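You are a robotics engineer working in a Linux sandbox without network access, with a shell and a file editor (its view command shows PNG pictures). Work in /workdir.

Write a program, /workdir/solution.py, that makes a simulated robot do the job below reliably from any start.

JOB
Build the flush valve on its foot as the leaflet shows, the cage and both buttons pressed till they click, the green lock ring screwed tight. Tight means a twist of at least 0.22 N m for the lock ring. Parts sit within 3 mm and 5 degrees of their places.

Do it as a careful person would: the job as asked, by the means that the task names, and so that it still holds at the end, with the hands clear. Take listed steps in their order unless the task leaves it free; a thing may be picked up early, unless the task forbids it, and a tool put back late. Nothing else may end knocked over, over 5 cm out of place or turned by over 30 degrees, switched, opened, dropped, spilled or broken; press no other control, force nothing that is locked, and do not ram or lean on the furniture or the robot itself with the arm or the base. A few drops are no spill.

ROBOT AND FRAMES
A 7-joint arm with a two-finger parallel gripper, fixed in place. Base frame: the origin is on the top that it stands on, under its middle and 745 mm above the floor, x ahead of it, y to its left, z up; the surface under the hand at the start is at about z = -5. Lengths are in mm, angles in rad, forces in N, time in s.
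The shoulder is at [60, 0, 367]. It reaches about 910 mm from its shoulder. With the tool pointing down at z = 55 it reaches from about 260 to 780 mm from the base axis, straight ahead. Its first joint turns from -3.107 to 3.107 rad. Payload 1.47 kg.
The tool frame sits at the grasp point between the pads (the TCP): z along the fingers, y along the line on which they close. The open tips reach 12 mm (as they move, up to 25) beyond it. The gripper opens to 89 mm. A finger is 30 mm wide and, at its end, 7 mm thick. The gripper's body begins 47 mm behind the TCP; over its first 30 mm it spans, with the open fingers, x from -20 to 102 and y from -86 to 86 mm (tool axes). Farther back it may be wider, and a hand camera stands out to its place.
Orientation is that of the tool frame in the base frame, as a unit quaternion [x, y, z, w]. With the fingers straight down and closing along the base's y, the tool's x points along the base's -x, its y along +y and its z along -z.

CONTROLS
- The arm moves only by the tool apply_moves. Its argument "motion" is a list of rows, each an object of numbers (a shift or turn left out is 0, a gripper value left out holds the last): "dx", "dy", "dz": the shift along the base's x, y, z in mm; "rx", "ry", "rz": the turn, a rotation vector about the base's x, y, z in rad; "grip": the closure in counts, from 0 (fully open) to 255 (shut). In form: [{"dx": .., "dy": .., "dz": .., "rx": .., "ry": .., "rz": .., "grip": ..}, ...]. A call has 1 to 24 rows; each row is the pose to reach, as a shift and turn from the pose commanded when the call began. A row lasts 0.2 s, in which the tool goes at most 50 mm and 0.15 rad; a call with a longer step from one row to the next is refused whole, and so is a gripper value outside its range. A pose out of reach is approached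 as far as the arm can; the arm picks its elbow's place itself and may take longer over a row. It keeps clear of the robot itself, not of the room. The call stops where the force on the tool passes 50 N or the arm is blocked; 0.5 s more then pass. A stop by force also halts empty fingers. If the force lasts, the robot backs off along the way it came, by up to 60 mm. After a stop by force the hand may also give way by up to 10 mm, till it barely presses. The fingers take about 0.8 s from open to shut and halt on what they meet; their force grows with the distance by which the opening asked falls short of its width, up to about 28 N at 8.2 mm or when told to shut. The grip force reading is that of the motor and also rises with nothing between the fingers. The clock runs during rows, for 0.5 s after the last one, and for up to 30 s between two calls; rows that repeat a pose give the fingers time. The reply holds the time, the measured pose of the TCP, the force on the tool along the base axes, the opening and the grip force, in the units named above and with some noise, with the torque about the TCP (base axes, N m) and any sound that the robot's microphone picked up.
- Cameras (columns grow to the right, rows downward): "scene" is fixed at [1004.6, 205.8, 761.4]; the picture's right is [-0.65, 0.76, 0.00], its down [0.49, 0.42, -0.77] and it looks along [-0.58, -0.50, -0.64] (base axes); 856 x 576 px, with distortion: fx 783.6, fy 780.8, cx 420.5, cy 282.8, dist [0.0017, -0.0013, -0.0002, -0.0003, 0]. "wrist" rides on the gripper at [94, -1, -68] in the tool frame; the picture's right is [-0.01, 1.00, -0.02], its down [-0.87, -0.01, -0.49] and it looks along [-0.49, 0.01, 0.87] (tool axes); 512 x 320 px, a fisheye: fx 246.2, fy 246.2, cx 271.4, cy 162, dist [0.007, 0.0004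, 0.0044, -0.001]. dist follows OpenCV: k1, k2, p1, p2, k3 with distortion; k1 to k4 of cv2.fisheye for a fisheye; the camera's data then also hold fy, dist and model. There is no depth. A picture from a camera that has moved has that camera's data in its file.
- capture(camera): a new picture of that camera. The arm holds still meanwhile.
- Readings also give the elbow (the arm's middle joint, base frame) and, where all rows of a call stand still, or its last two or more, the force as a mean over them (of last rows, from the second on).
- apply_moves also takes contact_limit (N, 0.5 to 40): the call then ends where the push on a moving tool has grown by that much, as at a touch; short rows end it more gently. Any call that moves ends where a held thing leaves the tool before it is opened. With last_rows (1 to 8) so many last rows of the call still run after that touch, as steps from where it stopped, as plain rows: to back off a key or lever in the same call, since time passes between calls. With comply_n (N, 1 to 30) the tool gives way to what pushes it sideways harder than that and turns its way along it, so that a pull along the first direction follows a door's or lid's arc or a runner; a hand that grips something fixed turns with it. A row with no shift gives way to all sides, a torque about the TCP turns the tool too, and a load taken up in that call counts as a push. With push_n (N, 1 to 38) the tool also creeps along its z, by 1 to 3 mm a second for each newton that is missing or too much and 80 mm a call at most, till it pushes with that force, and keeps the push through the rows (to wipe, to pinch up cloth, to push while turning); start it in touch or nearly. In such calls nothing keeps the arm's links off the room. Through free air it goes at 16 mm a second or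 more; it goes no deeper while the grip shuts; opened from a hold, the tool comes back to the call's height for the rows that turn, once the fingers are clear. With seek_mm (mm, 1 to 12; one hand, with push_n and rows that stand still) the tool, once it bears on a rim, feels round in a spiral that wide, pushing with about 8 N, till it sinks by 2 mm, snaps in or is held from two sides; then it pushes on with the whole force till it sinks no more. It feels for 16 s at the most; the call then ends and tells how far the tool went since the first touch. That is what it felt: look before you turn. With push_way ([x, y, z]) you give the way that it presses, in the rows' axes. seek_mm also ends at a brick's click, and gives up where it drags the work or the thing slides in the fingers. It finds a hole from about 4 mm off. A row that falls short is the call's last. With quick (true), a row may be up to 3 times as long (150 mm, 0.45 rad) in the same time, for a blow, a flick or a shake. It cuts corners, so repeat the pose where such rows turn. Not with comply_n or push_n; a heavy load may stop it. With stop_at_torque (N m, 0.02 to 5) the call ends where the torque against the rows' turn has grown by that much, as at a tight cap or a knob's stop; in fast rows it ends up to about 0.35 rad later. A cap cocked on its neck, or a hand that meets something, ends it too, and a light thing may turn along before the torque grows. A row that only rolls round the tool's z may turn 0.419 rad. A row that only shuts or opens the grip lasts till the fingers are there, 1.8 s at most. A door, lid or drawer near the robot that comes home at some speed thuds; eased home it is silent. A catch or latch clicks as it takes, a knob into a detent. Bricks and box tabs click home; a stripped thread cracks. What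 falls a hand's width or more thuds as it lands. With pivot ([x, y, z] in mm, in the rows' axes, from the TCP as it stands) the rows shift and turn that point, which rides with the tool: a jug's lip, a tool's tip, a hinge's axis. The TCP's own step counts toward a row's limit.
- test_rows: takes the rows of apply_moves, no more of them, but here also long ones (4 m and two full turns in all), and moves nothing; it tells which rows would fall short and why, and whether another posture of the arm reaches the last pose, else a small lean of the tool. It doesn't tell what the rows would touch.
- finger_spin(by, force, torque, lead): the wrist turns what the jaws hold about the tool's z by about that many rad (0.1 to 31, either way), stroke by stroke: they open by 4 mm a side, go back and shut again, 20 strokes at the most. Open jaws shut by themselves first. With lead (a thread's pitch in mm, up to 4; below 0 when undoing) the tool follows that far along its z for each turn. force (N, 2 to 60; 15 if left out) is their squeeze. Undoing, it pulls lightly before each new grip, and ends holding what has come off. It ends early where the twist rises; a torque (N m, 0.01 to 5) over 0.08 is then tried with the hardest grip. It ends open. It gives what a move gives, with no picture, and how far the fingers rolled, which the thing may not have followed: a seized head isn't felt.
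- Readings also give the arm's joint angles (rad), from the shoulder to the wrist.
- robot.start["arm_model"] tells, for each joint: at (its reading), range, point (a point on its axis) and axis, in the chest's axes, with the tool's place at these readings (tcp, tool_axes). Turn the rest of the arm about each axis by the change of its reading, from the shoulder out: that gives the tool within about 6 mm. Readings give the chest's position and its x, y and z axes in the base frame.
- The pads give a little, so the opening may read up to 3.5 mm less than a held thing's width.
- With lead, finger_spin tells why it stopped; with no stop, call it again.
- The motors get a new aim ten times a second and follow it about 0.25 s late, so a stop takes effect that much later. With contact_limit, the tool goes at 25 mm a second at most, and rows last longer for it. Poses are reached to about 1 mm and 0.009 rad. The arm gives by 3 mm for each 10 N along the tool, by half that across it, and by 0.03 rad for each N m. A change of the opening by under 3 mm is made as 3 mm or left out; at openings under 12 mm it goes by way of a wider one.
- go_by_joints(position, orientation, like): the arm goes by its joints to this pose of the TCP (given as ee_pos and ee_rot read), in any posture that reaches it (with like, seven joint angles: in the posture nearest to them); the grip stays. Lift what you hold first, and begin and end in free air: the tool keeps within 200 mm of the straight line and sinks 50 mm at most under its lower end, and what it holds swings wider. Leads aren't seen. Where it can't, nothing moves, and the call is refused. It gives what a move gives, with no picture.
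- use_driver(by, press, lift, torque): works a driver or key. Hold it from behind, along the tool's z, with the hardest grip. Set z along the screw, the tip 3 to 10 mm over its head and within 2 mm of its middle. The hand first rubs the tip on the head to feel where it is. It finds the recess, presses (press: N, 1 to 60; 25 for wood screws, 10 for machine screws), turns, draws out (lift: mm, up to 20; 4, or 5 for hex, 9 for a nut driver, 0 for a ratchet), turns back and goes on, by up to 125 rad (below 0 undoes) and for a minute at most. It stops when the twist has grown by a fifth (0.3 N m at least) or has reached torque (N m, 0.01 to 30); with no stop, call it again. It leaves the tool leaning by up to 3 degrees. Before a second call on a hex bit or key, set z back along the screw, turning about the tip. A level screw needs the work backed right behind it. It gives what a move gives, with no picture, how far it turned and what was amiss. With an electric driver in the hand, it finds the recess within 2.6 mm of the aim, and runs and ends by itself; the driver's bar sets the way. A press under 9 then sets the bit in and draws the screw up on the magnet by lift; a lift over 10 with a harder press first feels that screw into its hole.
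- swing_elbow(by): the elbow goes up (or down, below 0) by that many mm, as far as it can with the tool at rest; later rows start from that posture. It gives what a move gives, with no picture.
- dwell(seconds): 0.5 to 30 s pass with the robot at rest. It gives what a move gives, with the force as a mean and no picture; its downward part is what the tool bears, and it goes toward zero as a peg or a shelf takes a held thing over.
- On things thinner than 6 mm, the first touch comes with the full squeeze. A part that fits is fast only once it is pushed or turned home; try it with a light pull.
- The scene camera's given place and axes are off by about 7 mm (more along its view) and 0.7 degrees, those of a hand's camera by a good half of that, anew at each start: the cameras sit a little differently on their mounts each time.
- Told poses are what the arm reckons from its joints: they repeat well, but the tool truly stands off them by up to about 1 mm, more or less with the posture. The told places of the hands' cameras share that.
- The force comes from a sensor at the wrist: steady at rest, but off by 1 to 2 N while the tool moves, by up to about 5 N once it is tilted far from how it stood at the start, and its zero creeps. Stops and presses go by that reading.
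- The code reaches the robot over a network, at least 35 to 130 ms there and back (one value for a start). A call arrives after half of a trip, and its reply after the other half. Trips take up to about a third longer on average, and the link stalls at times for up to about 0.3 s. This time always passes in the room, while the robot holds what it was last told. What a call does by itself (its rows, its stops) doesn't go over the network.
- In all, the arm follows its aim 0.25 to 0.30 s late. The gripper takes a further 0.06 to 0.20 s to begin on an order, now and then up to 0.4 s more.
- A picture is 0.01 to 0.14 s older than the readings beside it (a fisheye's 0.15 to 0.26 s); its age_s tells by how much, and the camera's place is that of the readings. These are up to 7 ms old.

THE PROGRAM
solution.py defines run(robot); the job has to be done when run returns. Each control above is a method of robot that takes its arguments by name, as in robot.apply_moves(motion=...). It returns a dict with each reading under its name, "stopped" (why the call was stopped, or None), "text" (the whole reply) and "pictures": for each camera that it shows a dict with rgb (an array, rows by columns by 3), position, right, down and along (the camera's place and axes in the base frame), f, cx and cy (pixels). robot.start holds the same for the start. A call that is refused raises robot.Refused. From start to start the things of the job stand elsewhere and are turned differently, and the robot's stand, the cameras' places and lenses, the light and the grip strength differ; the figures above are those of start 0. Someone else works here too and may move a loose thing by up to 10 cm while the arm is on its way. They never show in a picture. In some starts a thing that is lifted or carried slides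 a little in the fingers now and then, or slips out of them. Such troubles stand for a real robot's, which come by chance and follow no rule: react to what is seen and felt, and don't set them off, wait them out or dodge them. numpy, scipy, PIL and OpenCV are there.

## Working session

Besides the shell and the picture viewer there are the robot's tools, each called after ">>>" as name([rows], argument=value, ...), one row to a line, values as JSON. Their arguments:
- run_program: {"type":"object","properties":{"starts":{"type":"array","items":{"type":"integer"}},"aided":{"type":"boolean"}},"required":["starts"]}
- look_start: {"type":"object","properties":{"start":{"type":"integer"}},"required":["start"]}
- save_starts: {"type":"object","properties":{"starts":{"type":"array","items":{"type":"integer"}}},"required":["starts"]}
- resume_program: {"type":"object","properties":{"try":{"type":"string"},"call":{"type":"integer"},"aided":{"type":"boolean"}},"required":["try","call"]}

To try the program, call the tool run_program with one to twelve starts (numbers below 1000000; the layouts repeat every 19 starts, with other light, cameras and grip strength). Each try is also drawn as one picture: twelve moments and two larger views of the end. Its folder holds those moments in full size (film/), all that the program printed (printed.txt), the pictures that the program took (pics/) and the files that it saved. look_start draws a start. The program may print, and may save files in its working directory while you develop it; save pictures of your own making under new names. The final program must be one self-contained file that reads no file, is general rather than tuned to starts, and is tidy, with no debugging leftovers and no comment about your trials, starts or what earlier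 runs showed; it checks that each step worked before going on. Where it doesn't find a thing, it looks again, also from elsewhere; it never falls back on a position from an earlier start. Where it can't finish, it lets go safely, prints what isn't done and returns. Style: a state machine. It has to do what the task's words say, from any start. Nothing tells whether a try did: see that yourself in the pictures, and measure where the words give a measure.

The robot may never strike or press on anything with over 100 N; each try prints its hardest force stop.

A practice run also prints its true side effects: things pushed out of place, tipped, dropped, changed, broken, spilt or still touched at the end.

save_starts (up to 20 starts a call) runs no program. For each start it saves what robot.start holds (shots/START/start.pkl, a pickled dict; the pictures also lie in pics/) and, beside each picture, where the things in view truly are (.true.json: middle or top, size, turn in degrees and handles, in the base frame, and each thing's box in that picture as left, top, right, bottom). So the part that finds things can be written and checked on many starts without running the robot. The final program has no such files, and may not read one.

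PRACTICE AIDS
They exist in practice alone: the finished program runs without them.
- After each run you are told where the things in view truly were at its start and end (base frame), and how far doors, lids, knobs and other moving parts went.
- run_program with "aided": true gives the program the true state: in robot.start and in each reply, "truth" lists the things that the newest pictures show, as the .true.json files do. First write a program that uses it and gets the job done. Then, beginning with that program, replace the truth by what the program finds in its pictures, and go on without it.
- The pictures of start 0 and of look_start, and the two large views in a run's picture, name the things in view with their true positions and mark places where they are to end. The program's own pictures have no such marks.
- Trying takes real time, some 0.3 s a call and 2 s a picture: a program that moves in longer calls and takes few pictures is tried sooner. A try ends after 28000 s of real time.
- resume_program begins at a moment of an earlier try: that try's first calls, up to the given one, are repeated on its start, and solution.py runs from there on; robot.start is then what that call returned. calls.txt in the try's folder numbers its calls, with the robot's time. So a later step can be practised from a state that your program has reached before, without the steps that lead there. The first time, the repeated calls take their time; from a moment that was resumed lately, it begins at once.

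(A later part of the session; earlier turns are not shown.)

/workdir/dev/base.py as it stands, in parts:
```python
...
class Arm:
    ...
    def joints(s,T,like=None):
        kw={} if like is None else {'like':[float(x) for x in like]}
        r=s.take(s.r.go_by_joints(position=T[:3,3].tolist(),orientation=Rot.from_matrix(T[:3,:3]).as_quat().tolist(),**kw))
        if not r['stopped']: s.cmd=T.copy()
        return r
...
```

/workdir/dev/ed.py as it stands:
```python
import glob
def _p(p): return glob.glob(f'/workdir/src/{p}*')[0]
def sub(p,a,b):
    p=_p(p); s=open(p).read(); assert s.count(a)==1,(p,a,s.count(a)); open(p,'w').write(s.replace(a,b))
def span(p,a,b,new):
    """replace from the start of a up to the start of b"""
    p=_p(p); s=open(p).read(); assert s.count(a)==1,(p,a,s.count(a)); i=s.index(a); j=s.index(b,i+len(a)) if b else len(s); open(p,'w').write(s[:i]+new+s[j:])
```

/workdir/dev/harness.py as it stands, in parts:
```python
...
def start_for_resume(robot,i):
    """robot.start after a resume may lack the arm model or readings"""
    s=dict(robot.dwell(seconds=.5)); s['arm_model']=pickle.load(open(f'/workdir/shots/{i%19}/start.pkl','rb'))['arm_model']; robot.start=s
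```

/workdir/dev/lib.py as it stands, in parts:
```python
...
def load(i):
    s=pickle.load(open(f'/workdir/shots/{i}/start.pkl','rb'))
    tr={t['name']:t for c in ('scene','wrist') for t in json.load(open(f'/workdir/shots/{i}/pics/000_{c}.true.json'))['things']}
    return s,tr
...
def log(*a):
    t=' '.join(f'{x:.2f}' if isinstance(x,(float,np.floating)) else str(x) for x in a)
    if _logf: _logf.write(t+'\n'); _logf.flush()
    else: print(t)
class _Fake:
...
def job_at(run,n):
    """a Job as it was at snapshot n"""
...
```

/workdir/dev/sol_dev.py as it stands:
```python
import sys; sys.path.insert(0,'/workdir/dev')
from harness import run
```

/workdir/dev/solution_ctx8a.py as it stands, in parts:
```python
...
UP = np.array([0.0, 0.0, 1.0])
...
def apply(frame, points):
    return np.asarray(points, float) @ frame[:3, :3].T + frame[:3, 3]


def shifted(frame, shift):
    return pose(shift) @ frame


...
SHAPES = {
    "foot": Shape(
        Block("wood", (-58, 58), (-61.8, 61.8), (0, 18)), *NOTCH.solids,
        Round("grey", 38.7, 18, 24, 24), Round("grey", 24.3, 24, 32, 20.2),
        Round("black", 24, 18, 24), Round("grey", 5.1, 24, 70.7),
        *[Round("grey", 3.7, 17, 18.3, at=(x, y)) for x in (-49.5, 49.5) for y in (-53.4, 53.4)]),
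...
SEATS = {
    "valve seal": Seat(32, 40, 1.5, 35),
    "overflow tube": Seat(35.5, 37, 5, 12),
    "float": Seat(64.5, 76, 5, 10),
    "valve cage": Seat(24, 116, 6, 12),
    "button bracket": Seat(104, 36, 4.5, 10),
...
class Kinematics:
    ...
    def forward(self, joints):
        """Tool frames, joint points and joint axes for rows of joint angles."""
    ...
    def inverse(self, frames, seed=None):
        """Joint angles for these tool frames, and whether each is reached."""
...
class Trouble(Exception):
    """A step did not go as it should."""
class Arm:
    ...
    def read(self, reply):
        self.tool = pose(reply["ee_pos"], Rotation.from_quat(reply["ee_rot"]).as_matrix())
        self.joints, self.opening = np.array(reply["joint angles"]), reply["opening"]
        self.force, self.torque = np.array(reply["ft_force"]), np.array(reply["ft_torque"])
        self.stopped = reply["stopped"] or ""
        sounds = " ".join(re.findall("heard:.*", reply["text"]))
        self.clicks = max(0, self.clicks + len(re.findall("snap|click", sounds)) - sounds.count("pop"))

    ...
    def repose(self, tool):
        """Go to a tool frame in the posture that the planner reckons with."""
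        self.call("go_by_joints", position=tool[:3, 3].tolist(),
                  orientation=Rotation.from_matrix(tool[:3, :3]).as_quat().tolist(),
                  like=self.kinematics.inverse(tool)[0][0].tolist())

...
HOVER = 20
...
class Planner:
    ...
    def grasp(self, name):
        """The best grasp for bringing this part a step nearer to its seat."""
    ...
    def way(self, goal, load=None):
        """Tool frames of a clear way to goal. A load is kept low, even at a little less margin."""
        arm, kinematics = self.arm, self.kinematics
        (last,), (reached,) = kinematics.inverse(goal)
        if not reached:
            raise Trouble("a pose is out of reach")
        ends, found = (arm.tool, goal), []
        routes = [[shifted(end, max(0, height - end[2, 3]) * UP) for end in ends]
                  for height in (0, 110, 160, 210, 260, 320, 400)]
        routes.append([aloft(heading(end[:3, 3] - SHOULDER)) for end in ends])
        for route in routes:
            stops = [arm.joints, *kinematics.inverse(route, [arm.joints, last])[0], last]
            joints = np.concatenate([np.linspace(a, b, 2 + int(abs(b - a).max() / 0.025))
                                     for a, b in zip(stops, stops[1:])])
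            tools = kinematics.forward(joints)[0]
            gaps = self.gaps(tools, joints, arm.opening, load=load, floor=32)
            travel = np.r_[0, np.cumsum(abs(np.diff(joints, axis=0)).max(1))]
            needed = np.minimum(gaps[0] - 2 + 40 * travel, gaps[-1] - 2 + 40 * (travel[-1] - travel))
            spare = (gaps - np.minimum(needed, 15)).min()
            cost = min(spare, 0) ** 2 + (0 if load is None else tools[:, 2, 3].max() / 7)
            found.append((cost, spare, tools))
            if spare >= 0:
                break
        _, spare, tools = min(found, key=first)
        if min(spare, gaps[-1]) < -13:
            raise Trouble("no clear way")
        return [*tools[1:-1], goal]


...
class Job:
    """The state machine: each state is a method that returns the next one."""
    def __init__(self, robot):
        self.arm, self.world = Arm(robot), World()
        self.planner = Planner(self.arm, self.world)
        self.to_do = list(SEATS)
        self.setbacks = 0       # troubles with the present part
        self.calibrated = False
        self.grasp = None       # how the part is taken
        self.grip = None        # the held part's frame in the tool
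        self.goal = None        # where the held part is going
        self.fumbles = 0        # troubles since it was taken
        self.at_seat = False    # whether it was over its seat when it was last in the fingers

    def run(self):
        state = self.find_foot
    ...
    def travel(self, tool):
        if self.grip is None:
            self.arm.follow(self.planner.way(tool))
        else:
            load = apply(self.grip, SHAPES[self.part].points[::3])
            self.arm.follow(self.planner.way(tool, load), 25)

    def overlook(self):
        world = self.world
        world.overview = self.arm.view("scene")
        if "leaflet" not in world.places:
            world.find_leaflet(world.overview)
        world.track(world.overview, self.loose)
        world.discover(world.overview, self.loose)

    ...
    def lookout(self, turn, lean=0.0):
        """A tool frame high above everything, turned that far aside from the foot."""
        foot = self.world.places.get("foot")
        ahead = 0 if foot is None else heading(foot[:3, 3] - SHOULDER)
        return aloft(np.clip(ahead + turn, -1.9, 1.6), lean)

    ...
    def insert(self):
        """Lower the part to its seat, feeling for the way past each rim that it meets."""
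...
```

```bash
cd /workdir && cat > dev/t_x.py <<'E'
import lib
from lib import *
R='077_start8705'
for g in sorted(glob.glob(f'/workdir/runs/{R}/snap/*.pkl'),key=lambda g:int(g.split('/')[-1][:-4])):
    n=int(g.split('/')[-1][:-4])
    if 80<n<150:
        d=pickle.load(open(g,'rb')); print(n,d['state'],d['arm']['joints'],d['arm']['tool'][:3,3])
j=job_at(R,116); P=j.planner
cost,goal=P.goal(j.part,j.grasp,j.grip,j.arm.tool)
rise=(SEATS[j.part].travel+HOVER)*UP
og=P.gaps
def gaps(tools,joints,*a,**k):
    g=og(tools,joints,*a,**k); i=g.argmin(); print(g[0],g.min(),tools[i,:3,3],tools[i,:3,2],joints[i]); return g
P.gaps=gaps
try: P.way(shifted(goal@inv(j.grip),rise),apply(j.grip,SHAPES[j.part].points[::3]))
except Trouble: pass
E
./py t_x.py
```

```text
81 verify [ 0.7   0.12  0.15  2.74 -0.06  0.29  0.09] [276.3 254.5  98.8]
84 locate [ 0.7  -0.15  0.17  2.73  0.05  0.56  0.02] [275.9 254.4 168.7]
85 approach [ 0.7  -0.15  0.17  2.73  0.05  0.56  0.02] [275.9 254.4 168.7]
88 pick [ 0.59  0.34 -0.78  2.74  0.93  1.11 -2.62] [239.   59.9  90.9]
96 carry [ 0.58  0.33 -0.77  2.74  0.91  1.11 -2.6 ] [239.9  61.   93.3]
100 set_down [ 0.7   0.61 -0.98  2.49  1.19  1.39  0.07] [349.2  45.2  97.6]
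104 locate [ 0.61  0.62 -1.02  2.41  1.09  1.46  0.07] [359.8   5.5 114.7]
105 approach [ 0.61  0.62 -1.02  2.41  1.09  1.46  0.07] [359.8   5.5 114.7]
109 pick [ 2.53  0.45 -2.22  2.83  0.58  0.69 -2.31] [345.5  60.7 172.9]
116 recover [ 2.46  0.48 -2.14  2.82  0.65  0.71 -2.36] [346.8  61.3 172.4]
118 recover [ 2.49  0.55 -2.19  2.81  0.65  0.79 -2.37] [346.4  61.1 188. ]
120 recover [ 2.54  0.58 -2.27  2.8   0.6   0.84 -2.35] [346.3  61.  202.7]
122 recover [ 2.63  0.59 -2.38  2.78  0.52  0.88 -2.3 ] [346.2  60.6 217.9]
128 locate [ 2.5   0.47 -2.18  2.83  0.61  0.69 -2.33] [347.5  60.7 173.1]
129 recover [ 2.5   0.47 -2.18  2.83  0.61  0.69 -2.33] [347.5  60.7 173.1]
133 locate [ 2.74  0.61 -2.52  2.75  0.42  0.94 -2.23] [347.3  61.1 243.3]
134 inspect [ 2.74  0.61 -2.52  2.75  0.42  0.94 -2.23] [347.3  61.1 243.3]
136 approach [ 2.14  0.17 -2.38  2.72  0.68  0.84 -2.5 ] [353.6 -11.3 161.1]
139 pick [ 2.27  0.27 -2.12  2.7   0.41  0.62 -2.62] [393.8  30.3 173.1]
146 carry [ 2.21  0.29 -2.06  2.7   0.44  0.64 -2.65] [394.1  29.6 173.6]
18.349460545640156 -121.14408285085383 [262.66 117.95 107.97] [-0.37 -0.06 -0.93] [ 1.91  0.18 -1.4   2.75  0.42  0.78 -2.07]
18.349460545640156 -121.14408285085383 [262.66 117.95 107.97] [-0.37 -0.06 -0.93] [ 1.91  0.18 -1.4   2.75  0.42  0.78 -2.07]
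18.349460545640156 -121.14408285085383 [262.66 117.95 107.97] [-0.37 -0.06 -0.93] [ 1.91  0.18 -1.4   2.75  0.42  0.78 -2.07]
18.349460545640156 -97.55257923681515 [242.67 107.87 110.9 ] [-0.47 -0.13 -0.87] [ 1.79  0.24 -1.27  2.71  0.41  0.93 -2.06]
18.349460545640156 -57.54316567084696 [346.8  61.3 260. ] [-0.  0. -1.] [ 2.35  0.88 -2.22  2.68  0.72  1.2  -2.51]
18.349460545640156 -45.218532487117805 [356.56  52.45 283.93] [ 0.    0.01 -1.  ] [ 2.28  0.9  -2.25  2.62  0.7   1.27 -2.53]
18.349460545640156 -29.464348787278084 [374.75  43.95 303.76] [ 0.01  0.03 -1.  ] [ 2.23  0.83 -2.28  2.55  0.66  1.28 -2.53]
18.349460545640156 -16.379549854120796 [389.49  54.11 272.02] [ 0.02  0.03 -1.  ] [ 2.23  0.75 -2.17  2.57  0.7   1.14 -1.59]
way 367.00 spare -31.38 23.10 q [ 0.87 -0.38 -0.    2.61  0.    0.91 -1.53]
```

```bash
cd /workdir && cat > dev/t_way.py <<'E'
import lib
from lib import *
import re
out=[]
def lg(*a): out.append(a)
lib.log=lg
st=load(0)[0]; rows=[]
for f in sorted(glob.glob('/workdir/runs/0[6-9]*/log.txt')):
    R=f.split('/')[-2]; t=open(f).read()
    if R.startswith('072') or R=='073_start7706': continue
    for m in re.finditer(r"== (\w+) \['(.*?)'\] call (\d+).*\n(?:grasp.*\n)?way \S+ spare \S+ \S+ q \[(.*)\]",t):
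        d=pickle.load(open(f'/workdir/runs/{R}/snap/{m[3]}.pkl','rb')); j=Job(lib._Fake(st)); vars(j).update(d['job']); vars(j.world).update(d['world']); vars(j.arm).update(d['arm'])
        K=j.arm.kinematics; goal=K.forward(np.array(m[4].split(),float))[0][0]
        ld=None if j.grip is None else apply(j.grip,SHAPES[j.part].points[::3])
        q=j.arm.joints; (c,),(ok,)=K.inverse(j.arm.tool); res=[]
        for s in (q,c):
            j.arm.joints=s; out.clear()
            try: j.planner.way(goal,ld)
            except Trouble: pass
            res+= [out[-1][1],out[-1][3]] if out else [0,0]
        rows.append(res)
        if not ok or abs(q[6]-c[6])>1.3 or min(res[1],res[3])<-4: print(R[:14],m[1],m[3],ok,q[[2,4,5,6]],c[[4,5,6]],np.round(res))
rows=np.array(rows); print(len(rows),rows.mean(0),(rows[:,[1,3]]<0).sum(0))
E
time ./py t_way.py
```

```text
060_start301 carry 138 True [ 1.19  2.05 -0.52 -2.51] [ 0.03  0.15 -0.63] [194.   5. 221.   2.]
060_start303 carry 92 True [-2.07 -0.14 -0.07 -1.19] [ 1.66  0.71 -2.34] [149. -11. 100.  21.]
077_start8705 carry 116 True [-2.14  0.65  0.71 -2.36] [ 0.    0.58 -1.9 ] [367. -31. 263.   5.]
077_start8705 carry 118 True [-2.19  0.65  0.79 -2.37] [ 0.    0.65 -1.9 ] [367. -39. 263.   5.]
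077_start8705 carry 120 True [-2.27  0.6   0.84 -2.35] [ 0.    0.72 -1.9 ] [367. -44. 206.  29.]
077_start8705 carry 122 True [-2.38  0.52  0.88 -2.3 ] [ 0.    0.78 -1.9 ] [218. -37. 220.  32.]
077_start8705 inspect 129 True [-2.18  0.61  0.69 -2.33] [-0.01  0.58 -1.89] [180. -22. 180.  28.]
077_start8705 inspect 134 True [-2.52  0.42  0.94 -2.23] [-0.01  0.88 -1.89] [243. -10. 243.  44.]
077_start9210 carry 262 True [-1.12  1.35  0.66  0.01] [-0.73  0.29  1.4 ] [260.  -0. 210.  -1.]
919 [204.94  13.29 201.36  13.77] [65 52]
real	0m41.422s
user	0m40.078s
sys	0m1.023s
```

```bash
cd /workdir && cat > dev/e.py <<'E'
from ed import *
sub('60','''        (last,), (reached,) = kinematics.inverse(goal)
        if not reached:
            raise Trouble("a pose is out of reach")
        ends, found = (arm.tool, goal), []
''','''        ends, found = (arm.tool, goal), []
        (start, last), reached = kinematics.inverse(ends)
        if not reached[1]:
            raise Trouble("a pose is out of reach")
        if not reached[0] or abs(start[6] - arm.joints[6]) > np.pi:
            start = arm.joints
''')
sub('60','''            stops = [arm.joints, *kinematics.inverse(route, [arm.joints, last])[0], last]
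''','''            stops = [start, *kinematics.inverse(route, [start, last])[0], last]
''')
sub('70','''        self.grasp = None
        self.overlook()
''','''        self.grasp = None
        if abs(self.arm.joints[2]) > 1.5:   # the shoulder has turned over
            with contextlib.suppress(Trouble):
                self.travel(self.lookout(0))
                self.arm.repose(shifted(self.lookout(0), 25 * UP))
        self.overlook()
''')
E
./py e.py; cat > solution.py <<'E'
import sys; sys.path.insert(0,'/workdir/dev')
import harness
def run(robot):
    harness.start_for_resume(robot,8705)
    harness.run(robot,'/workdir/runs/077_start8705/snap/109.pkl')
E
```

```text
(no output)
```

>>> resume_program(try="077_start8705", call=109)

```text
start 8705: the program ran to its end; ended at 616 s after 168 calls; force stops 0; side effects: none; picture: runs/078_start8705/film.png
truly, at the start (base frame, mm): valve seal middle [506.0, 504.0, 4.0], turned 145.0 degrees; overflow tube middle [110.0, 311.0, 49.0], turned 65.0 degrees; float middle [294.0, 387.0, 11.0], turned -148.0 degrees; button bracket middle [408.0, 329.0, 7.0], turned -134.0 degrees; valve cage middle [213.0, 108.0, 23.0], turned 8.0 degrees; lock ring middle [403.0, 154.0, 9.0], turned 51.0 degrees; full flush button middle [66.0, 447.0, 5.0], turned 35.0 degrees; half flush button middle [189.0, 414.0, 3.0], turned -74.0 degrees; leaflet middle [570.0, 221.0, 129.0], turned -92.0 degrees; button stand middle [311.0, 604.0, 10.0], turned -37.0 degrees
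truly, at the end (base frame, mm): valve seal middle [276.0, 254.0, 36.0], turned 148.0 degrees; overflow tube middle [276.0, 255.0, 84.0], turned 64.0 degrees; button bracket middle [263.0, 254.0, 111.0], turned -88.0 degrees; valve cage middle [273.0, 254.0, 75.0], turned -88.0 degrees; lock ring middle [276.0, 254.0, 122.0], turned 47.0 degrees; full flush button middle [231.0, 265.0, 137.0], turned 118.0 degrees; half flush button middle [232.0, 242.0, 137.0], turned 148.0 degrees; leaflet middle [570.0, 221.0, 129.0], turned -92.0 degrees
pick: the button bracket has moved
The flush valve is built.
```

```bash
cd /workdir && grep -n -B4 -A2 "go_by" runs/078_start8705/log.txt | cut -c1-200; grep -A12 "== carry \['valve cage" runs/078_start8705/log.txt | cut -c1-170 | head -30; cat > dev/t_x.py <<'E'
from lib import *
R='078_start8705'
for g in sorted(glob.glob(f'/workdir/runs/{R}/snap/*.pkl'),key=lambda g:int(g.split('/')[-1][:-4]))[:10]:
    d=pickle.load(open(g,'rb')); print(g[-7:],d['state'],d['arm']['joints'],d['arm']['tool'][:3,3])
E
./py t_x.py
```

```text
36-on seat valve cage 0.85 0.80 [-0.25 -0.02  0.43] 0.18
37-== locate ['button bracket'] call 130 cpu 2
38-way 367.00 spare 22.45 60.00 q [ 0.87 -0.47 -0.    2.37  0.    1.24 -0.  ]
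39-   # 131 apply {'n': 17} 278.70 [279.9, 259.9, 367.2] F [0.2, -0.2, 0.0] o 46.80 
40:   # 132 go_by {} 282.80 [280.0, 258.9, 392.2] F [0.3, -0.1, 0.0] o 46.80 
41-   view 133 scene
42-track s lock ring share 1.00 was 0.97 score 0.97 at [404.55 152.55   8.4 ] up 1.00 moved 2.05
== carry ['valve cage'] call 117 cpu 1
way 262.75 spare 5.02 23.10 q [ 0.87 -0.38 -0.    2.61  0.    0.91 -1.53]
   # 118 apply {'n': 15} 252.30 [276.0, 254.3, 263.0] F [0.4, -0.1, -0.4] o 36.70 
   view 119 wrist
in hand 0.74 [ 0.57 -0.05  0.16] slid 0.73 [0.65 0.27] 
   # 120 apply {'n': 4} 254.80 [275.9, 254.1, 254.5] F [0.1, -0.1, -0.3] o 36.70 
== insert ['valve cage'] call 120 cpu 2
   # 121 apply {'contact_limit': 5, 'n': 24} 260.20 [275.8, 253.9, 187.1] F [0.1, -0.1, -0.2] o 36.70 
   # 122 apply {'contact_limit': 5, 'n': 24} 265.40 [275.2, 254.4, 128.2] F [0.1, -0.5, 1.5] o 36.70 stopped in row 23: TOUCH
feel [-0.19 -0.01  1.51]
== press ['valve cage'] call 122 cpu 2
   # 123 apply {'n': 2} 266.40 [276.0, 254.2, 128.1] F [-1.1, -1.5, 11.6] o 36.70 
   press [ 0.8 -0.2 -0.1] [-1.1 -1.5 11.6]
110.pkl pick [ 2.53  0.45 -2.22  2.83  0.58  0.69 -2.31] [345.7  60.8 172.8]
117.pkl carry [ 2.47  0.49 -2.14  2.82  0.65  0.71 -2.35] [346.1  61.9 173.3]
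120.pkl insert [ 2.92  0.71 -2.11  2.58  0.68  1.09 -2.08] [275.9 254.1 254.5]
122.pkl press [ 2.48  0.36 -1.48  2.69  0.74  0.54 -2.06] [275.2 254.4 128.2]
127.pkl verify [ 2.45  0.35 -1.45  2.7   0.75  0.52 -2.06] [275.5 253.9 125.3]
130.pkl locate [ 2.85  0.55 -1.94  2.65  0.7   0.84 -2.03] [275.5 255.2 195.4]
133.pkl approach [ 0.84 -0.47  0.02  2.3   0.01  1.31 -0.01] [280.  258.9 392.2]
136.pkl pick [ 0.73  0.46  0.    2.2   0.    0.48 -1.38] [416.8 319.4  89.6]
141.pkl recover [ 0.76  0.66 -0.02  2.16  0.02  0.32 -1.39] [417.  320.5  20.2]
145.pkl locate [ 0.75  0.46 -0.02  2.21  0.01  0.47 -1.38] [416.5 320.3  90.1]
```

```bash
cd /workdir && ./build && cp solution.py dev/solution_ctx8b.py; grep -n -E "[^.]log\(|DBG|truth|open\(|pickle|/workdir" solution.py; python3 -m pyflakes solution.py 2>&1 | head; awk 'length>105' solution.py | wc -l; sed -n 1,40p solution.py
```

```text
1937 solution.py
python3.13: No module named pyflakes
0
"""Builds the flush valve on its foot: seal, tube, float, cage, bracket, lock ring and buttons.

The parts are found by fitting their shapes to the pictures of both cameras. Each one is taken
(stood up or fetched nearer first, where that is needed), looked at in the fingers, lowered to
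its seat by touch, pressed or screwed home, and checked. Job, at the end, is the state machine.
"""
import contextlib
import functools
import itertools
import re
from collections import Counter, namedtuple

import cv2
import numpy as np
from numpy.linalg import inv, norm
from scipy.optimize import least_squares
from scipy.spatial.transform import Rotation

# ---------------------------------------------------------------- geometry

UP = np.array([0.0, 0.0, 1.0])


def unit(v):
    v = np.asarray(v, float)
    return v / (norm(v, axis=-1, keepdims=True) + 1e-12)


def rot(vector):
    return cv2.Rodrigues(np.asarray(vector, float))[0]


def rotvec(matrix):
    return Rotation.from_matrix(matrix).as_rotvec()


def pose(position=(0, 0, 0), axes=None):
    frame = np.eye(4)
    frame[:3, 3] = position
    if axes is not None:
```

>>> run_program(starts=[10007,10122,10237,10352,10467,10582,10697,10812,10927,11042,11157,11272])

```text
start 10007: the program ran to its end; ended at 573 s after 265 calls; force stops 0; side effects: none; picture: runs/079_start10007/film.png
truly, at the start (base frame, mm): valve seal middle [483.0, -274.0, 6.0], turned 99.0 degrees; overflow tube middle [267.0, -31.0, 51.0], turned -170.0 degrees; float middle [371.0, -45.0, 13.0], turned -62.0 degrees; button bracket middle [215.0, -240.0, 9.0], turned -161.0 degrees; valve cage middle [155.0, -279.0, 26.0], turned -6.0 degrees; lock ring middle [510.0, -106.0, 11.0], turned 86.0 degrees; full flush button middle [601.0, -289.0, 7.0], turned 144.0 degrees; half flush button middle [633.0, -25.0, 5.0], turned -28.0 degrees
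truly, at the end (base frame, mm): valve seal middle [335.0, -175.0, 38.0], turned 102.0 degrees; overflow tube middle [335.0, -175.0, 86.0], turned -168.0 degrees; button bracket middle [335.0, -163.0, 113.0], turned 180.0 degrees; valve cage middle [335.0, -172.0, 77.0], turned -179.0 degrees; lock ring middle [335.0, -175.0, 124.0], turned 88.0 degrees; full flush button middle [347.0, -131.0, 139.0], turned 2.0 degrees; half flush button middle [324.0, -131.0, 139.0], turned 33.0 degrees; leaflet middle [375.0, -447.0, 131.0], turned 179.0 degrees; button stand middle [595.0, -218.0, 12.0], turned -153.0 degrees
The flush valve is built.

start 10122: the program ran to its end; ended at 632 s after 314 calls; force stops 0; side effects: none; picture: runs/079_start10122/film.png
truly, at the start (base frame, mm): valve seal middle [391.0, -375.0, 3.0], turned 17.0 degrees; overflow tube middle [578.0, -213.0, 48.0], turned -81.0 degrees; float middle [96.0, -452.0, 9.0], turned -68.0 degrees; button bracket middle [299.0, -107.0, 5.0], turned 129.0 degrees; valve cage middle [100.0, -370.0, 22.0], turned -80.0 degrees; lock ring middle [435.0, -135.0, 7.0], turned 9.0 degrees; full flush button middle [477.0, -437.0, 3.0], turned -26.0 degrees; half flush button middle [456.0, -258.0, 1.0], turned -34.0 degrees; leaflet middle [299.0, -597.0, 128.0], turned -178.0 degrees
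truly, at the end (base frame, mm): valve seal middle [240.0, -305.0, 35.0], turned 21.0 degrees; overflow tube middle [240.0, -305.0, 83.0], turned -80.0 degrees; button bracket middle [239.0, -292.0, 109.0], turned -177.0 degrees; valve cage middle [240.0, -301.0, 73.0], turned -177.0 degrees; lock ring middle [240.0, -304.0, 120.0], turned 0.0 degrees; full flush button middle [249.0, -260.0, 135.0], turned 29.0 degrees; half flush button middle [226.0, -261.0, 135.0], turned -85.0 degrees; leaflet middle [299.0, -597.0, 128.0], turned -178.0 degrees
pick: the valve seal has moved
carry: the part slipped out of the fingers
The flush valve is built.

start 10237: the program ran to its end; ended at 650 s after 301 calls; force stops 0; side effects: none; picture: runs/079_start10237/film.png
truly, at the start (base frame, mm): valve seal middle [729.0, -462.0, 7.0], turned -116.0 degrees; overflow tube middle [658.0, -215.0, 52.0], turned 34.0 degrees; float middle [598.0, -229.0, 14.0], turned 161.0 degrees; button bracket middle [477.0, -108.0, 10.0], turned 171.0 degrees; valve cage middle [163.0, -265.0, 27.0], turned 176.0 degrees; lock ring middle [22.0, -281.0, 12.0], turned -6.0 degrees; full flush button middle [644.0, -425.0, 8.0], turned -31.0 degrees; half flush button middle [716.0, -382.0, 6.0], turned 86.0 degrees; button stand middle [610.0, -326.0, 13.0], turned -138.0 degrees
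truly, at the end (base frame, mm): valve seal middle [377.0, -278.0, 39.0], turned -113.0 degrees; overflow tube middle [377.0, -278.0, 87.0], turned 37.0 degrees; button bracket middle [376.0, -266.0, 114.0], turned -176.0 degrees; valve cage middle [377.0, -275.0, 78.0], turned -177.0 degrees; lock ring middle [377.0, -278.0, 125.0], turned 33.0 degrees; full flush button middle [386.0, -234.0, 140.0], turned 16.0 degrees; half flush button middle [363.0, -235.0, 140.0], turned -59.0 degrees; leaflet middle [333.0, -549.0, 132.0], turned 175.0 degrees
pick: the valve seal is squeezed out of round from this side
pick: the fingers met something
The flush valve is built.

start 10352: the program ran to its end; ended at 942 s after 454 calls; force stops 0; side effects: fv half on the floor; picture: runs/079_start10352/film.png
truly, at the start (base frame, mm): valve seal middle [596.0, -379.0, -1.0], turned 153.0 degrees; overflow tube middle [331.0, -368.0, 44.0], turned -33.0 degrees; float middle [443.0, -346.0, 6.0], turned -19.0 degrees; button bracket middle [80.0, -246.0, 2.0], turned 52.0 degrees; valve cage middle [242.0, -91.0, 19.0], turned 49.0 degrees; lock ring middle [191.0, -289.0, 4.0], turned -77.0 degrees; full flush button middle [470.0, -177.0, 0.0], turned 103.0 degrees; half flush button middle [590.0, -217.0, -2.0], turned 17.0 degrees; leaflet middle [307.0, -559.0, 125.0], turned -174.0 degrees
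truly, at the end (base frame, mm): valve seal middle [326.0, -267.0, 32.0], turned 157.0 degrees; overflow tube middle [326.0, -267.0, 80.0], turned -23.0 degrees; button bracket middle [324.0, -255.0, 106.0], turned -174.0 degrees; valve cage middle [325.0, -264.0, 70.0], turned -173.0 degrees; lock ring middle [325.0, -267.0, 117.0], turned -75.0 degrees; full flush button middle [470.0, -177.0, 0.0], turned 103.0 degrees; leaflet middle [307.0, -559.0, 125.0], turned -174.0 degrees
pick: the part slipped out of the fingers
carry: the arm fell short
carry: the arm fell short
carry: the arm fell short
carry: the arm fell short
approach: the button bracket cannot be made out
inspect: the arm fell short
approach: the arm fell short
approach: the arm fell short
approach: the arm fell short
insert: the half flush button does not go in
insert: the part slipped out of the fingers
locate: the half flush button is nowhere to be seen
locate: the half flush button is nowhere to be seen
locate: the half flush button is nowhere to be seen
Not done: half flush button, full flush button

start 10467: the program ran to its end; ended at 541 s after 256 calls; force stops 0; side effects: none; picture: runs/079_start10467/film.png
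truly, at the start (base frame, mm): valve seal middle [202.0, -291.0, 3.0], turned -136.0 degrees; overflow tube middle [571.0, -131.0, 48.0], turned -112.0 degrees; float middle [711.0, -140.0, 10.0], turned 6.0 degrees; button bracket middle [438.0, -223.0, 6.0], turned -174.0 degrees; valve cage middle [263.0, -26.0, 22.0], turned 126.0 degrees; lock ring middle [27.0, -155.0, 8.0], turned -137.0 degrees; full flush button middle [428.0, -51.0, 4.0], turned 54.0 degrees; half flush button middle [502.0, -103.0, 2.0], turned 64.0 degrees
truly, at the end (base frame, mm): valve seal middle [314.0, -177.0, 35.0], turned -133.0 degrees; overflow tube middle [314.0, -177.0, 83.0], turned -111.0 degrees; button bracket middle [314.0, -164.0, 110.0], turned -180.0 degrees; valve cage middle [314.0, -174.0, 74.0], turned -179.0 degrees; lock ring middle [314.0, -177.0, 121.0], turned -137.0 degrees; full flush button middle [326.0, -133.0, 136.0], turned 5.0 degrees; half flush button middle [303.0, -133.0, 136.0], turned 56.0 degrees; leaflet middle [315.0, -433.0, 128.0], turned 177.0 degrees; button stand middle [577.0, -241.0, 9.0], turned 161.0 degrees
The flush valve is built.

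start 10582: the program ran to its end; ended at 633 s after 312 calls; force stops 0; side effects: none; picture: runs/079_start10582/film.png
truly, at the start (base frame, mm): valve seal middle [525.0, 31.0, 2.0], turned 154.0 degrees; overflow tube middle [457.0, 167.0, 47.0], turned 168.0 degrees; float middle [308.0, -316.0, 9.0], turned 157.0 degrees; button bracket middle [378.0, -261.0, 5.0], turned -144.0 degrees; valve cage middle [96.0, -285.0, 22.0], turned -155.0 degrees; lock ring middle [219.0, -133.0, 7.0], turned 171.0 degrees; full flush button middle [507.0, -155.0, 3.0], turned -19.0 degrees; half flush button middle [689.0, -43.0, 1.0], turned -21.0 degrees; leaflet middle [557.0, -349.0, 127.0], turned -135.0 degrees
truly, at the end (base frame, mm): valve seal middle [366.0, -139.0, 34.0], turned 150.0 degrees; overflow tube middle [366.0, -139.0, 82.0], turned 163.0 degrees; button bracket middle [358.0, -130.0, 109.0], turned -141.0 degrees; valve cage middle [364.0, -137.0, 73.0], turned -140.0 degrees; lock ring middle [366.0, -139.0, 120.0], turned 162.0 degrees; full flush button middle [347.0, -98.0, 135.0], turned 66.0 degrees; half flush button middle [329.0, -113.0, 135.0], turned 22.0 degrees; leaflet middle [557.0, -349.0, 127.0], turned -135.0 degrees
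pick: the valve seal is squeezed out of round from this side
carry: the part slipped out of the fingers
The flush valve is built.

start 10697: the program ran to its end; ended at 570 s after 265 calls; force stops 0; side effects: none; picture: runs/079_start10697/film.png
truly, at the start (base frame, mm): valve seal middle [470.0, -300.0, 4.0], turned -91.0 degrees; overflow tube middle [632.0, -485.0, 49.0], turned -149.0 degrees; float middle [476.0, -178.0, 11.0], turned -116.0 degrees; button bracket middle [340.0, -104.0, 7.0], turned -23.0 degrees; valve cage middle [206.0, -423.0, 24.0], turned -98.0 degrees; lock ring middle [217.0, -298.0, 9.0], turned 122.0 degrees; full flush button middle [747.0, -338.0, 5.0], turned -124.0 degrees; half flush button middle [291.0, -217.0, 3.0], turned 147.0 degrees
truly, at the end (base frame, mm): valve seal middle [348.0, -304.0, 36.0], turned -96.0 degrees; overflow tube middle [347.0, -305.0, 84.0], turned -155.0 degrees; button bracket middle [348.0, -292.0, 111.0], turned 175.0 degrees; valve cage middle [348.0, -301.0, 75.0], turned 174.0 degrees; lock ring middle [348.0, -304.0, 122.0], turned 109.0 degrees; full flush button middle [363.0, -262.0, 137.0], turned 26.0 degrees; half flush button middle [340.0, -260.0, 137.0], turned 57.0 degrees; leaflet middle [307.0, -573.0, 129.0], turned -180.0 degrees
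The flush valve is built.

start 10812: the program ran to its end; ended at 651 s after 309 calls; force stops 0; side effects: none; picture: runs/079_start10812/film.png
truly, at the start (base frame, mm): valve seal middle [401.0, -38.0, 3.0], turned 75.0 degrees; overflow tube middle [555.0, -154.0, 48.0], turned -22.0 degrees; float middle [370.0, -133.0, 10.0], turned 1.0 degrees; button bracket middle [37.0, -362.0, 6.0], turned 149.0 degrees; valve cage middle [241.0, -338.0, 24.0], turned 39.0 degrees; lock ring middle [171.0, -256.0, 8.0], turned -94.0 degrees; full flush button middle [420.0, -272.0, 4.0], turned -15.0 degrees; half flush button middle [622.0, -329.0, 2.0], turned 112.0 degrees; button stand middle [538.0, -267.0, 9.0], turned -135.0 degrees
truly, at the end (base frame, mm): valve seal middle [300.0, -236.0, 35.0], turned 79.0 degrees; overflow tube middle [300.0, -235.0, 83.0], turned -17.0 degrees; button bracket middle [298.0, -223.0, 110.0], turned -176.0 degrees; valve cage middle [299.0, -232.0, 74.0], turned -174.0 degrees; lock ring middle [299.0, -235.0, 121.0], turned -98.0 degrees; full flush button middle [307.0, -191.0, 136.0], turned 31.0 degrees; half flush button middle [284.0, -193.0, 136.0], turned 53.0 degrees; leaflet middle [392.0, -496.0, 128.0], turned -174.0 degrees; button stand middle [538.0, -267.0, 9.0], turned -135.0 degrees
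pick: the button bracket has moved
The flush valve is built.

start 10927: the program ran to its end; ended at 567 s after 263 calls; force stops 0; side effects: none; picture: runs/079_start10927/film.png
truly, at the start (base frame, mm): valve seal middle [333.0, -439.0, 6.0], turned 80.0 degrees; overflow tube middle [518.0, -461.0, 51.0], turned 71.0 degrees; float middle [486.0, -292.0, 13.0], turned 59.0 degrees; button bracket middle [192.0, -216.0, 9.0], turned -164.0 degrees; valve cage middle [10.0, -336.0, 26.0], turned 166.0 degrees; lock ring middle [289.0, -236.0, 11.0], turned 114.0 degrees; full flush button middle [648.0, -183.0, 7.0], turned 75.0 degrees; half flush button middle [429.0, -438.0, 5.0], turned -22.0 degrees
truly, at the end (base frame, mm): valve seal middle [342.0, -339.0, 38.0], turned 78.0 degrees; overflow tube middle [343.0, -339.0, 86.0], turned 64.0 degrees; button bracket middle [342.0, -326.0, 113.0], turned 178.0 degrees; valve cage middle [342.0, -336.0, 77.0], turned 178.0 degrees; lock ring middle [342.0, -339.0, 124.0], turned 101.0 degrees; full flush button middle [355.0, -295.0, 139.0], turned 1.0 degrees; half flush button middle [332.0, -294.0, 139.0], turned 117.0 degrees
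carry: the part slipped out of the fingers
The flush valve is built.

start 11042: the program ran to its end; ended at 550 s after 254 calls; force stops 0; side effects: none; picture: runs/079_start11042/film.png
truly, at the start (base frame, mm): valve seal middle [506.0, 504.0, 3.0], turned 145.0 degrees; overflow tube middle [110.0, 311.0, 48.0], turned 65.0 degrees; float middle [294.0, 387.0, 10.0], turned -148.0 degrees; button bracket middle [408.0, 329.0, 6.0], turned -134.0 degrees; valve cage middle [213.0, 108.0, 22.0], turned 8.0 degrees; lock ring middle [403.0, 154.0, 8.0], turned 51.0 degrees; full flush button middle [66.0, 447.0, 4.0], turned 35.0 degrees; half flush button middle [189.0, 414.0, 2.0], turned -74.0 degrees; leaflet middle [570.0, 221.0, 128.0], turned -92.0 degrees
truly, at the end (base frame, mm): valve seal middle [275.0, 255.0, 35.0], turned 148.0 degrees; overflow tube middle [276.0, 255.0, 83.0], turned 66.0 degrees; button bracket middle [264.0, 254.0, 110.0], turned -89.0 degrees; valve cage middle [273.0, 254.0, 74.0], turned -88.0 degrees; lock ring middle [276.0, 254.0, 121.0], turned 43.0 degrees; full flush button middle [232.0, 265.0, 136.0], turned 117.0 degrees; half flush button middle [232.0, 242.0, 136.0], turned 138.0 degrees; leaflet middle [570.0, 221.0, 128.0], turned -92.0 degrees
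The flush valve is built.

start 11157: the program ran to its end; ended at 619 s after 291 calls; force stops 0; side effects: none; picture: runs/079_start11157/film.png
truly, at the start (base frame, mm): valve seal middle [727.0, -209.0, 2.0], turned -178.0 degrees; overflow tube middle [664.0, -336.0, 47.0], turned -27.0 degrees; float middle [275.0, -365.0, 9.0], turned -122.0 degrees; button bracket middle [498.0, -195.0, 5.0], turned -122.0 degrees; valve cage middle [312.0, -197.0, 21.0], turned 145.0 degrees; lock ring middle [599.0, -194.0, 7.0], turned 54.0 degrees; full flush button middle [624.0, -252.0, 3.0], turned 100.0 degrees; half flush button middle [404.0, -326.0, 1.0], turned 138.0 degrees
truly, at the end (base frame, mm): valve seal middle [510.0, -321.0, 34.0], turned -175.0 degrees; overflow tube middle [510.0, -321.0, 82.0], turned -24.0 degrees; button bracket middle [510.0, -308.0, 109.0], turned -177.0 degrees; valve cage middle [510.0, -318.0, 73.0], turned -177.0 degrees; lock ring middle [510.0, -321.0, 120.0], turned 47.0 degrees; full flush button middle [520.0, -276.0, 135.0], turned -151.0 degrees; half flush button middle [497.0, -278.0, 135.0], turned 90.0 degrees
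carry: the part slipped out of the fingers
pick: the part slipped out of the fingers
The flush valve is built.

start 11272: the program ran to its end; ended at 750 s after 360 calls; force stops 0; side effects: none; picture: runs/079_start11272/film.png
truly, at the start (base frame, mm): valve seal middle [260.0, 292.0, -2.0], turned -15.0 degrees; overflow tube middle [533.0, 463.0, 43.0], turned 109.0 degrees; float middle [497.0, 169.0, 4.0], turned 81.0 degrees; button bracket middle [451.0, -12.0, 0.0], turned 143.0 degrees; valve cage middle [314.0, -82.0, 17.0], turned 39.0 degrees; lock ring middle [182.0, 75.0, 2.0], turned -90.0 degrees; full flush button middle [691.0, 170.0, -2.0], turned -116.0 degrees; half flush button middle [425.0, 152.0, -4.0], turned 53.0 degrees; leaflet middle [595.0, -89.0, 123.0], turned -126.0 degrees
truly, at the end (base frame, mm): valve seal middle [379.0, 78.0, 30.0], turned -18.0 degrees; overflow tube middle [379.0, 78.0, 78.0], turned 115.0 degrees; button bracket middle [370.0, 86.0, 104.0], turned -130.0 degrees; valve cage middle [377.0, 80.0, 68.0], turned -129.0 degrees; lock ring middle [379.0, 78.0, 115.0], turned -91.0 degrees; full flush button middle [353.0, 115.0, 130.0], turned 92.0 degrees; half flush button middle [338.0, 97.0, 130.0], turned -148.0 degrees; leaflet middle [595.0, -89.0, 123.0], turned -126.0 degrees
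pick: the float has moved
pick: the part slipped out of the fingers
carry: the part slipped out of the fingers
The flush valve is built.
```

```bash
cd /workdir; head -c 600 runs/079_start10352/calls.txt; echo; grep -n -i -E "short|block" runs/079_start10352/calls.txt | head; cp dev/sol_dev.py solution.py
```

```text
1 0.1 s capture
2 19.0 s apply_moves
3 21.7 s go_by_joints
4 23.9 s apply_moves
5 23.9 s capture
6 28.0 s apply_moves
7 28.0 s capture
8 30.5 s apply_moves
9 30.6 s capture
10 35.5 s apply_moves
11 37.5 s apply_moves
12 37.6 s capture
13 40.2 s apply_moves
14 40.3 s capture
15 44.3 s apply_moves
16 44.4 s capture
17 46.9 s apply_moves
18 47.0 s capture
19 50.6 s apply_moves
20 52.2 s apply_moves
21 56.2 s apply_moves
22 57.8 s apply_moves
23 61.5 s capture
24 65.1 s apply_moves
25 66.5 s apply_moves
26 66.6 s capture
27 68.9 s apply_moves
28 69.7 s apply_moves
29 73.5 s apply_moves
30 75.3 s a
```

View /workdir/runs/079_start10352/film.png

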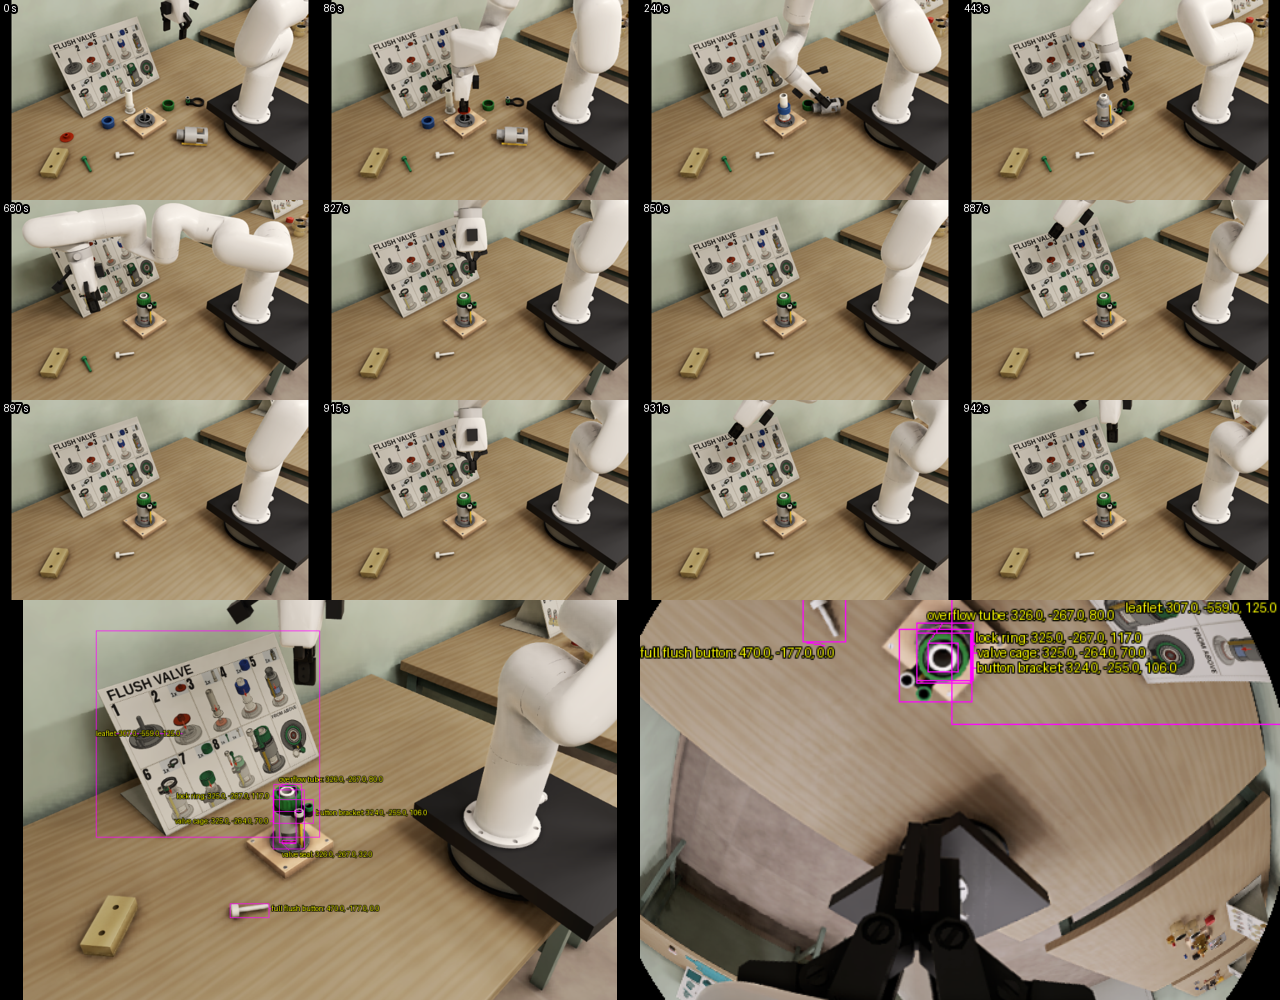

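>>> run_program(starts=[10352], aided=true)

```text
start 10352: the program ran to its end; ended at 732 s after 342 calls; force stops 0; side effects: none; picture: runs/080_start10352/film.png
truly, at the start (base frame, mm): valve seal middle [596.0, -379.0, -1.0], turned 153.0 degrees; overflow tube middle [331.0, -368.0, 44.0], turned -33.0 degrees; float middle [443.0, -346.0, 6.0], turned -19.0 degrees; button bracket middle [80.0, -246.0, 2.0], turned 52.0 degrees; valve cage middle [242.0, -91.0, 19.0], turned 49.0 degrees; lock ring middle [191.0, -289.0, 4.0], turned -77.0 degrees; full flush button middle [470.0, -177.0, 0.0], turned 103.0 degrees; half flush button middle [590.0, -217.0, -2.0], turned 17.0 degrees; leaflet middle [307.0, -559.0, 125.0], turned -174.0 degrees
truly, at the end (base frame, mm): valve seal middle [325.0, -267.0, 31.0], turned 156.0 degrees; overflow tube middle [326.0, -267.0, 80.0], turned -27.0 degrees; button bracket middle [323.0, -254.0, 106.0], turned -173.0 degrees; valve cage middle [325.0, -264.0, 70.0], turned -173.0 degrees; lock ring middle [325.0, -267.0, 117.0], turned -87.0 degrees; full flush button middle [331.0, -222.0, 132.0], turned 176.0 degrees; half flush button middle [308.0, -225.0, 132.0], turned -156.0 degrees; leaflet middle [307.0, -559.0, 125.0], turned -174.0 degrees
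carry: the part slipped out of the fingers
carry: the valve cage is not in the fingers as planned
carry: the arm fell short
carry: the arm fell short
carry: the arm fell short
carry: the arm fell short
carry: the part slipped out of the fingers
The flush valve is built.
```

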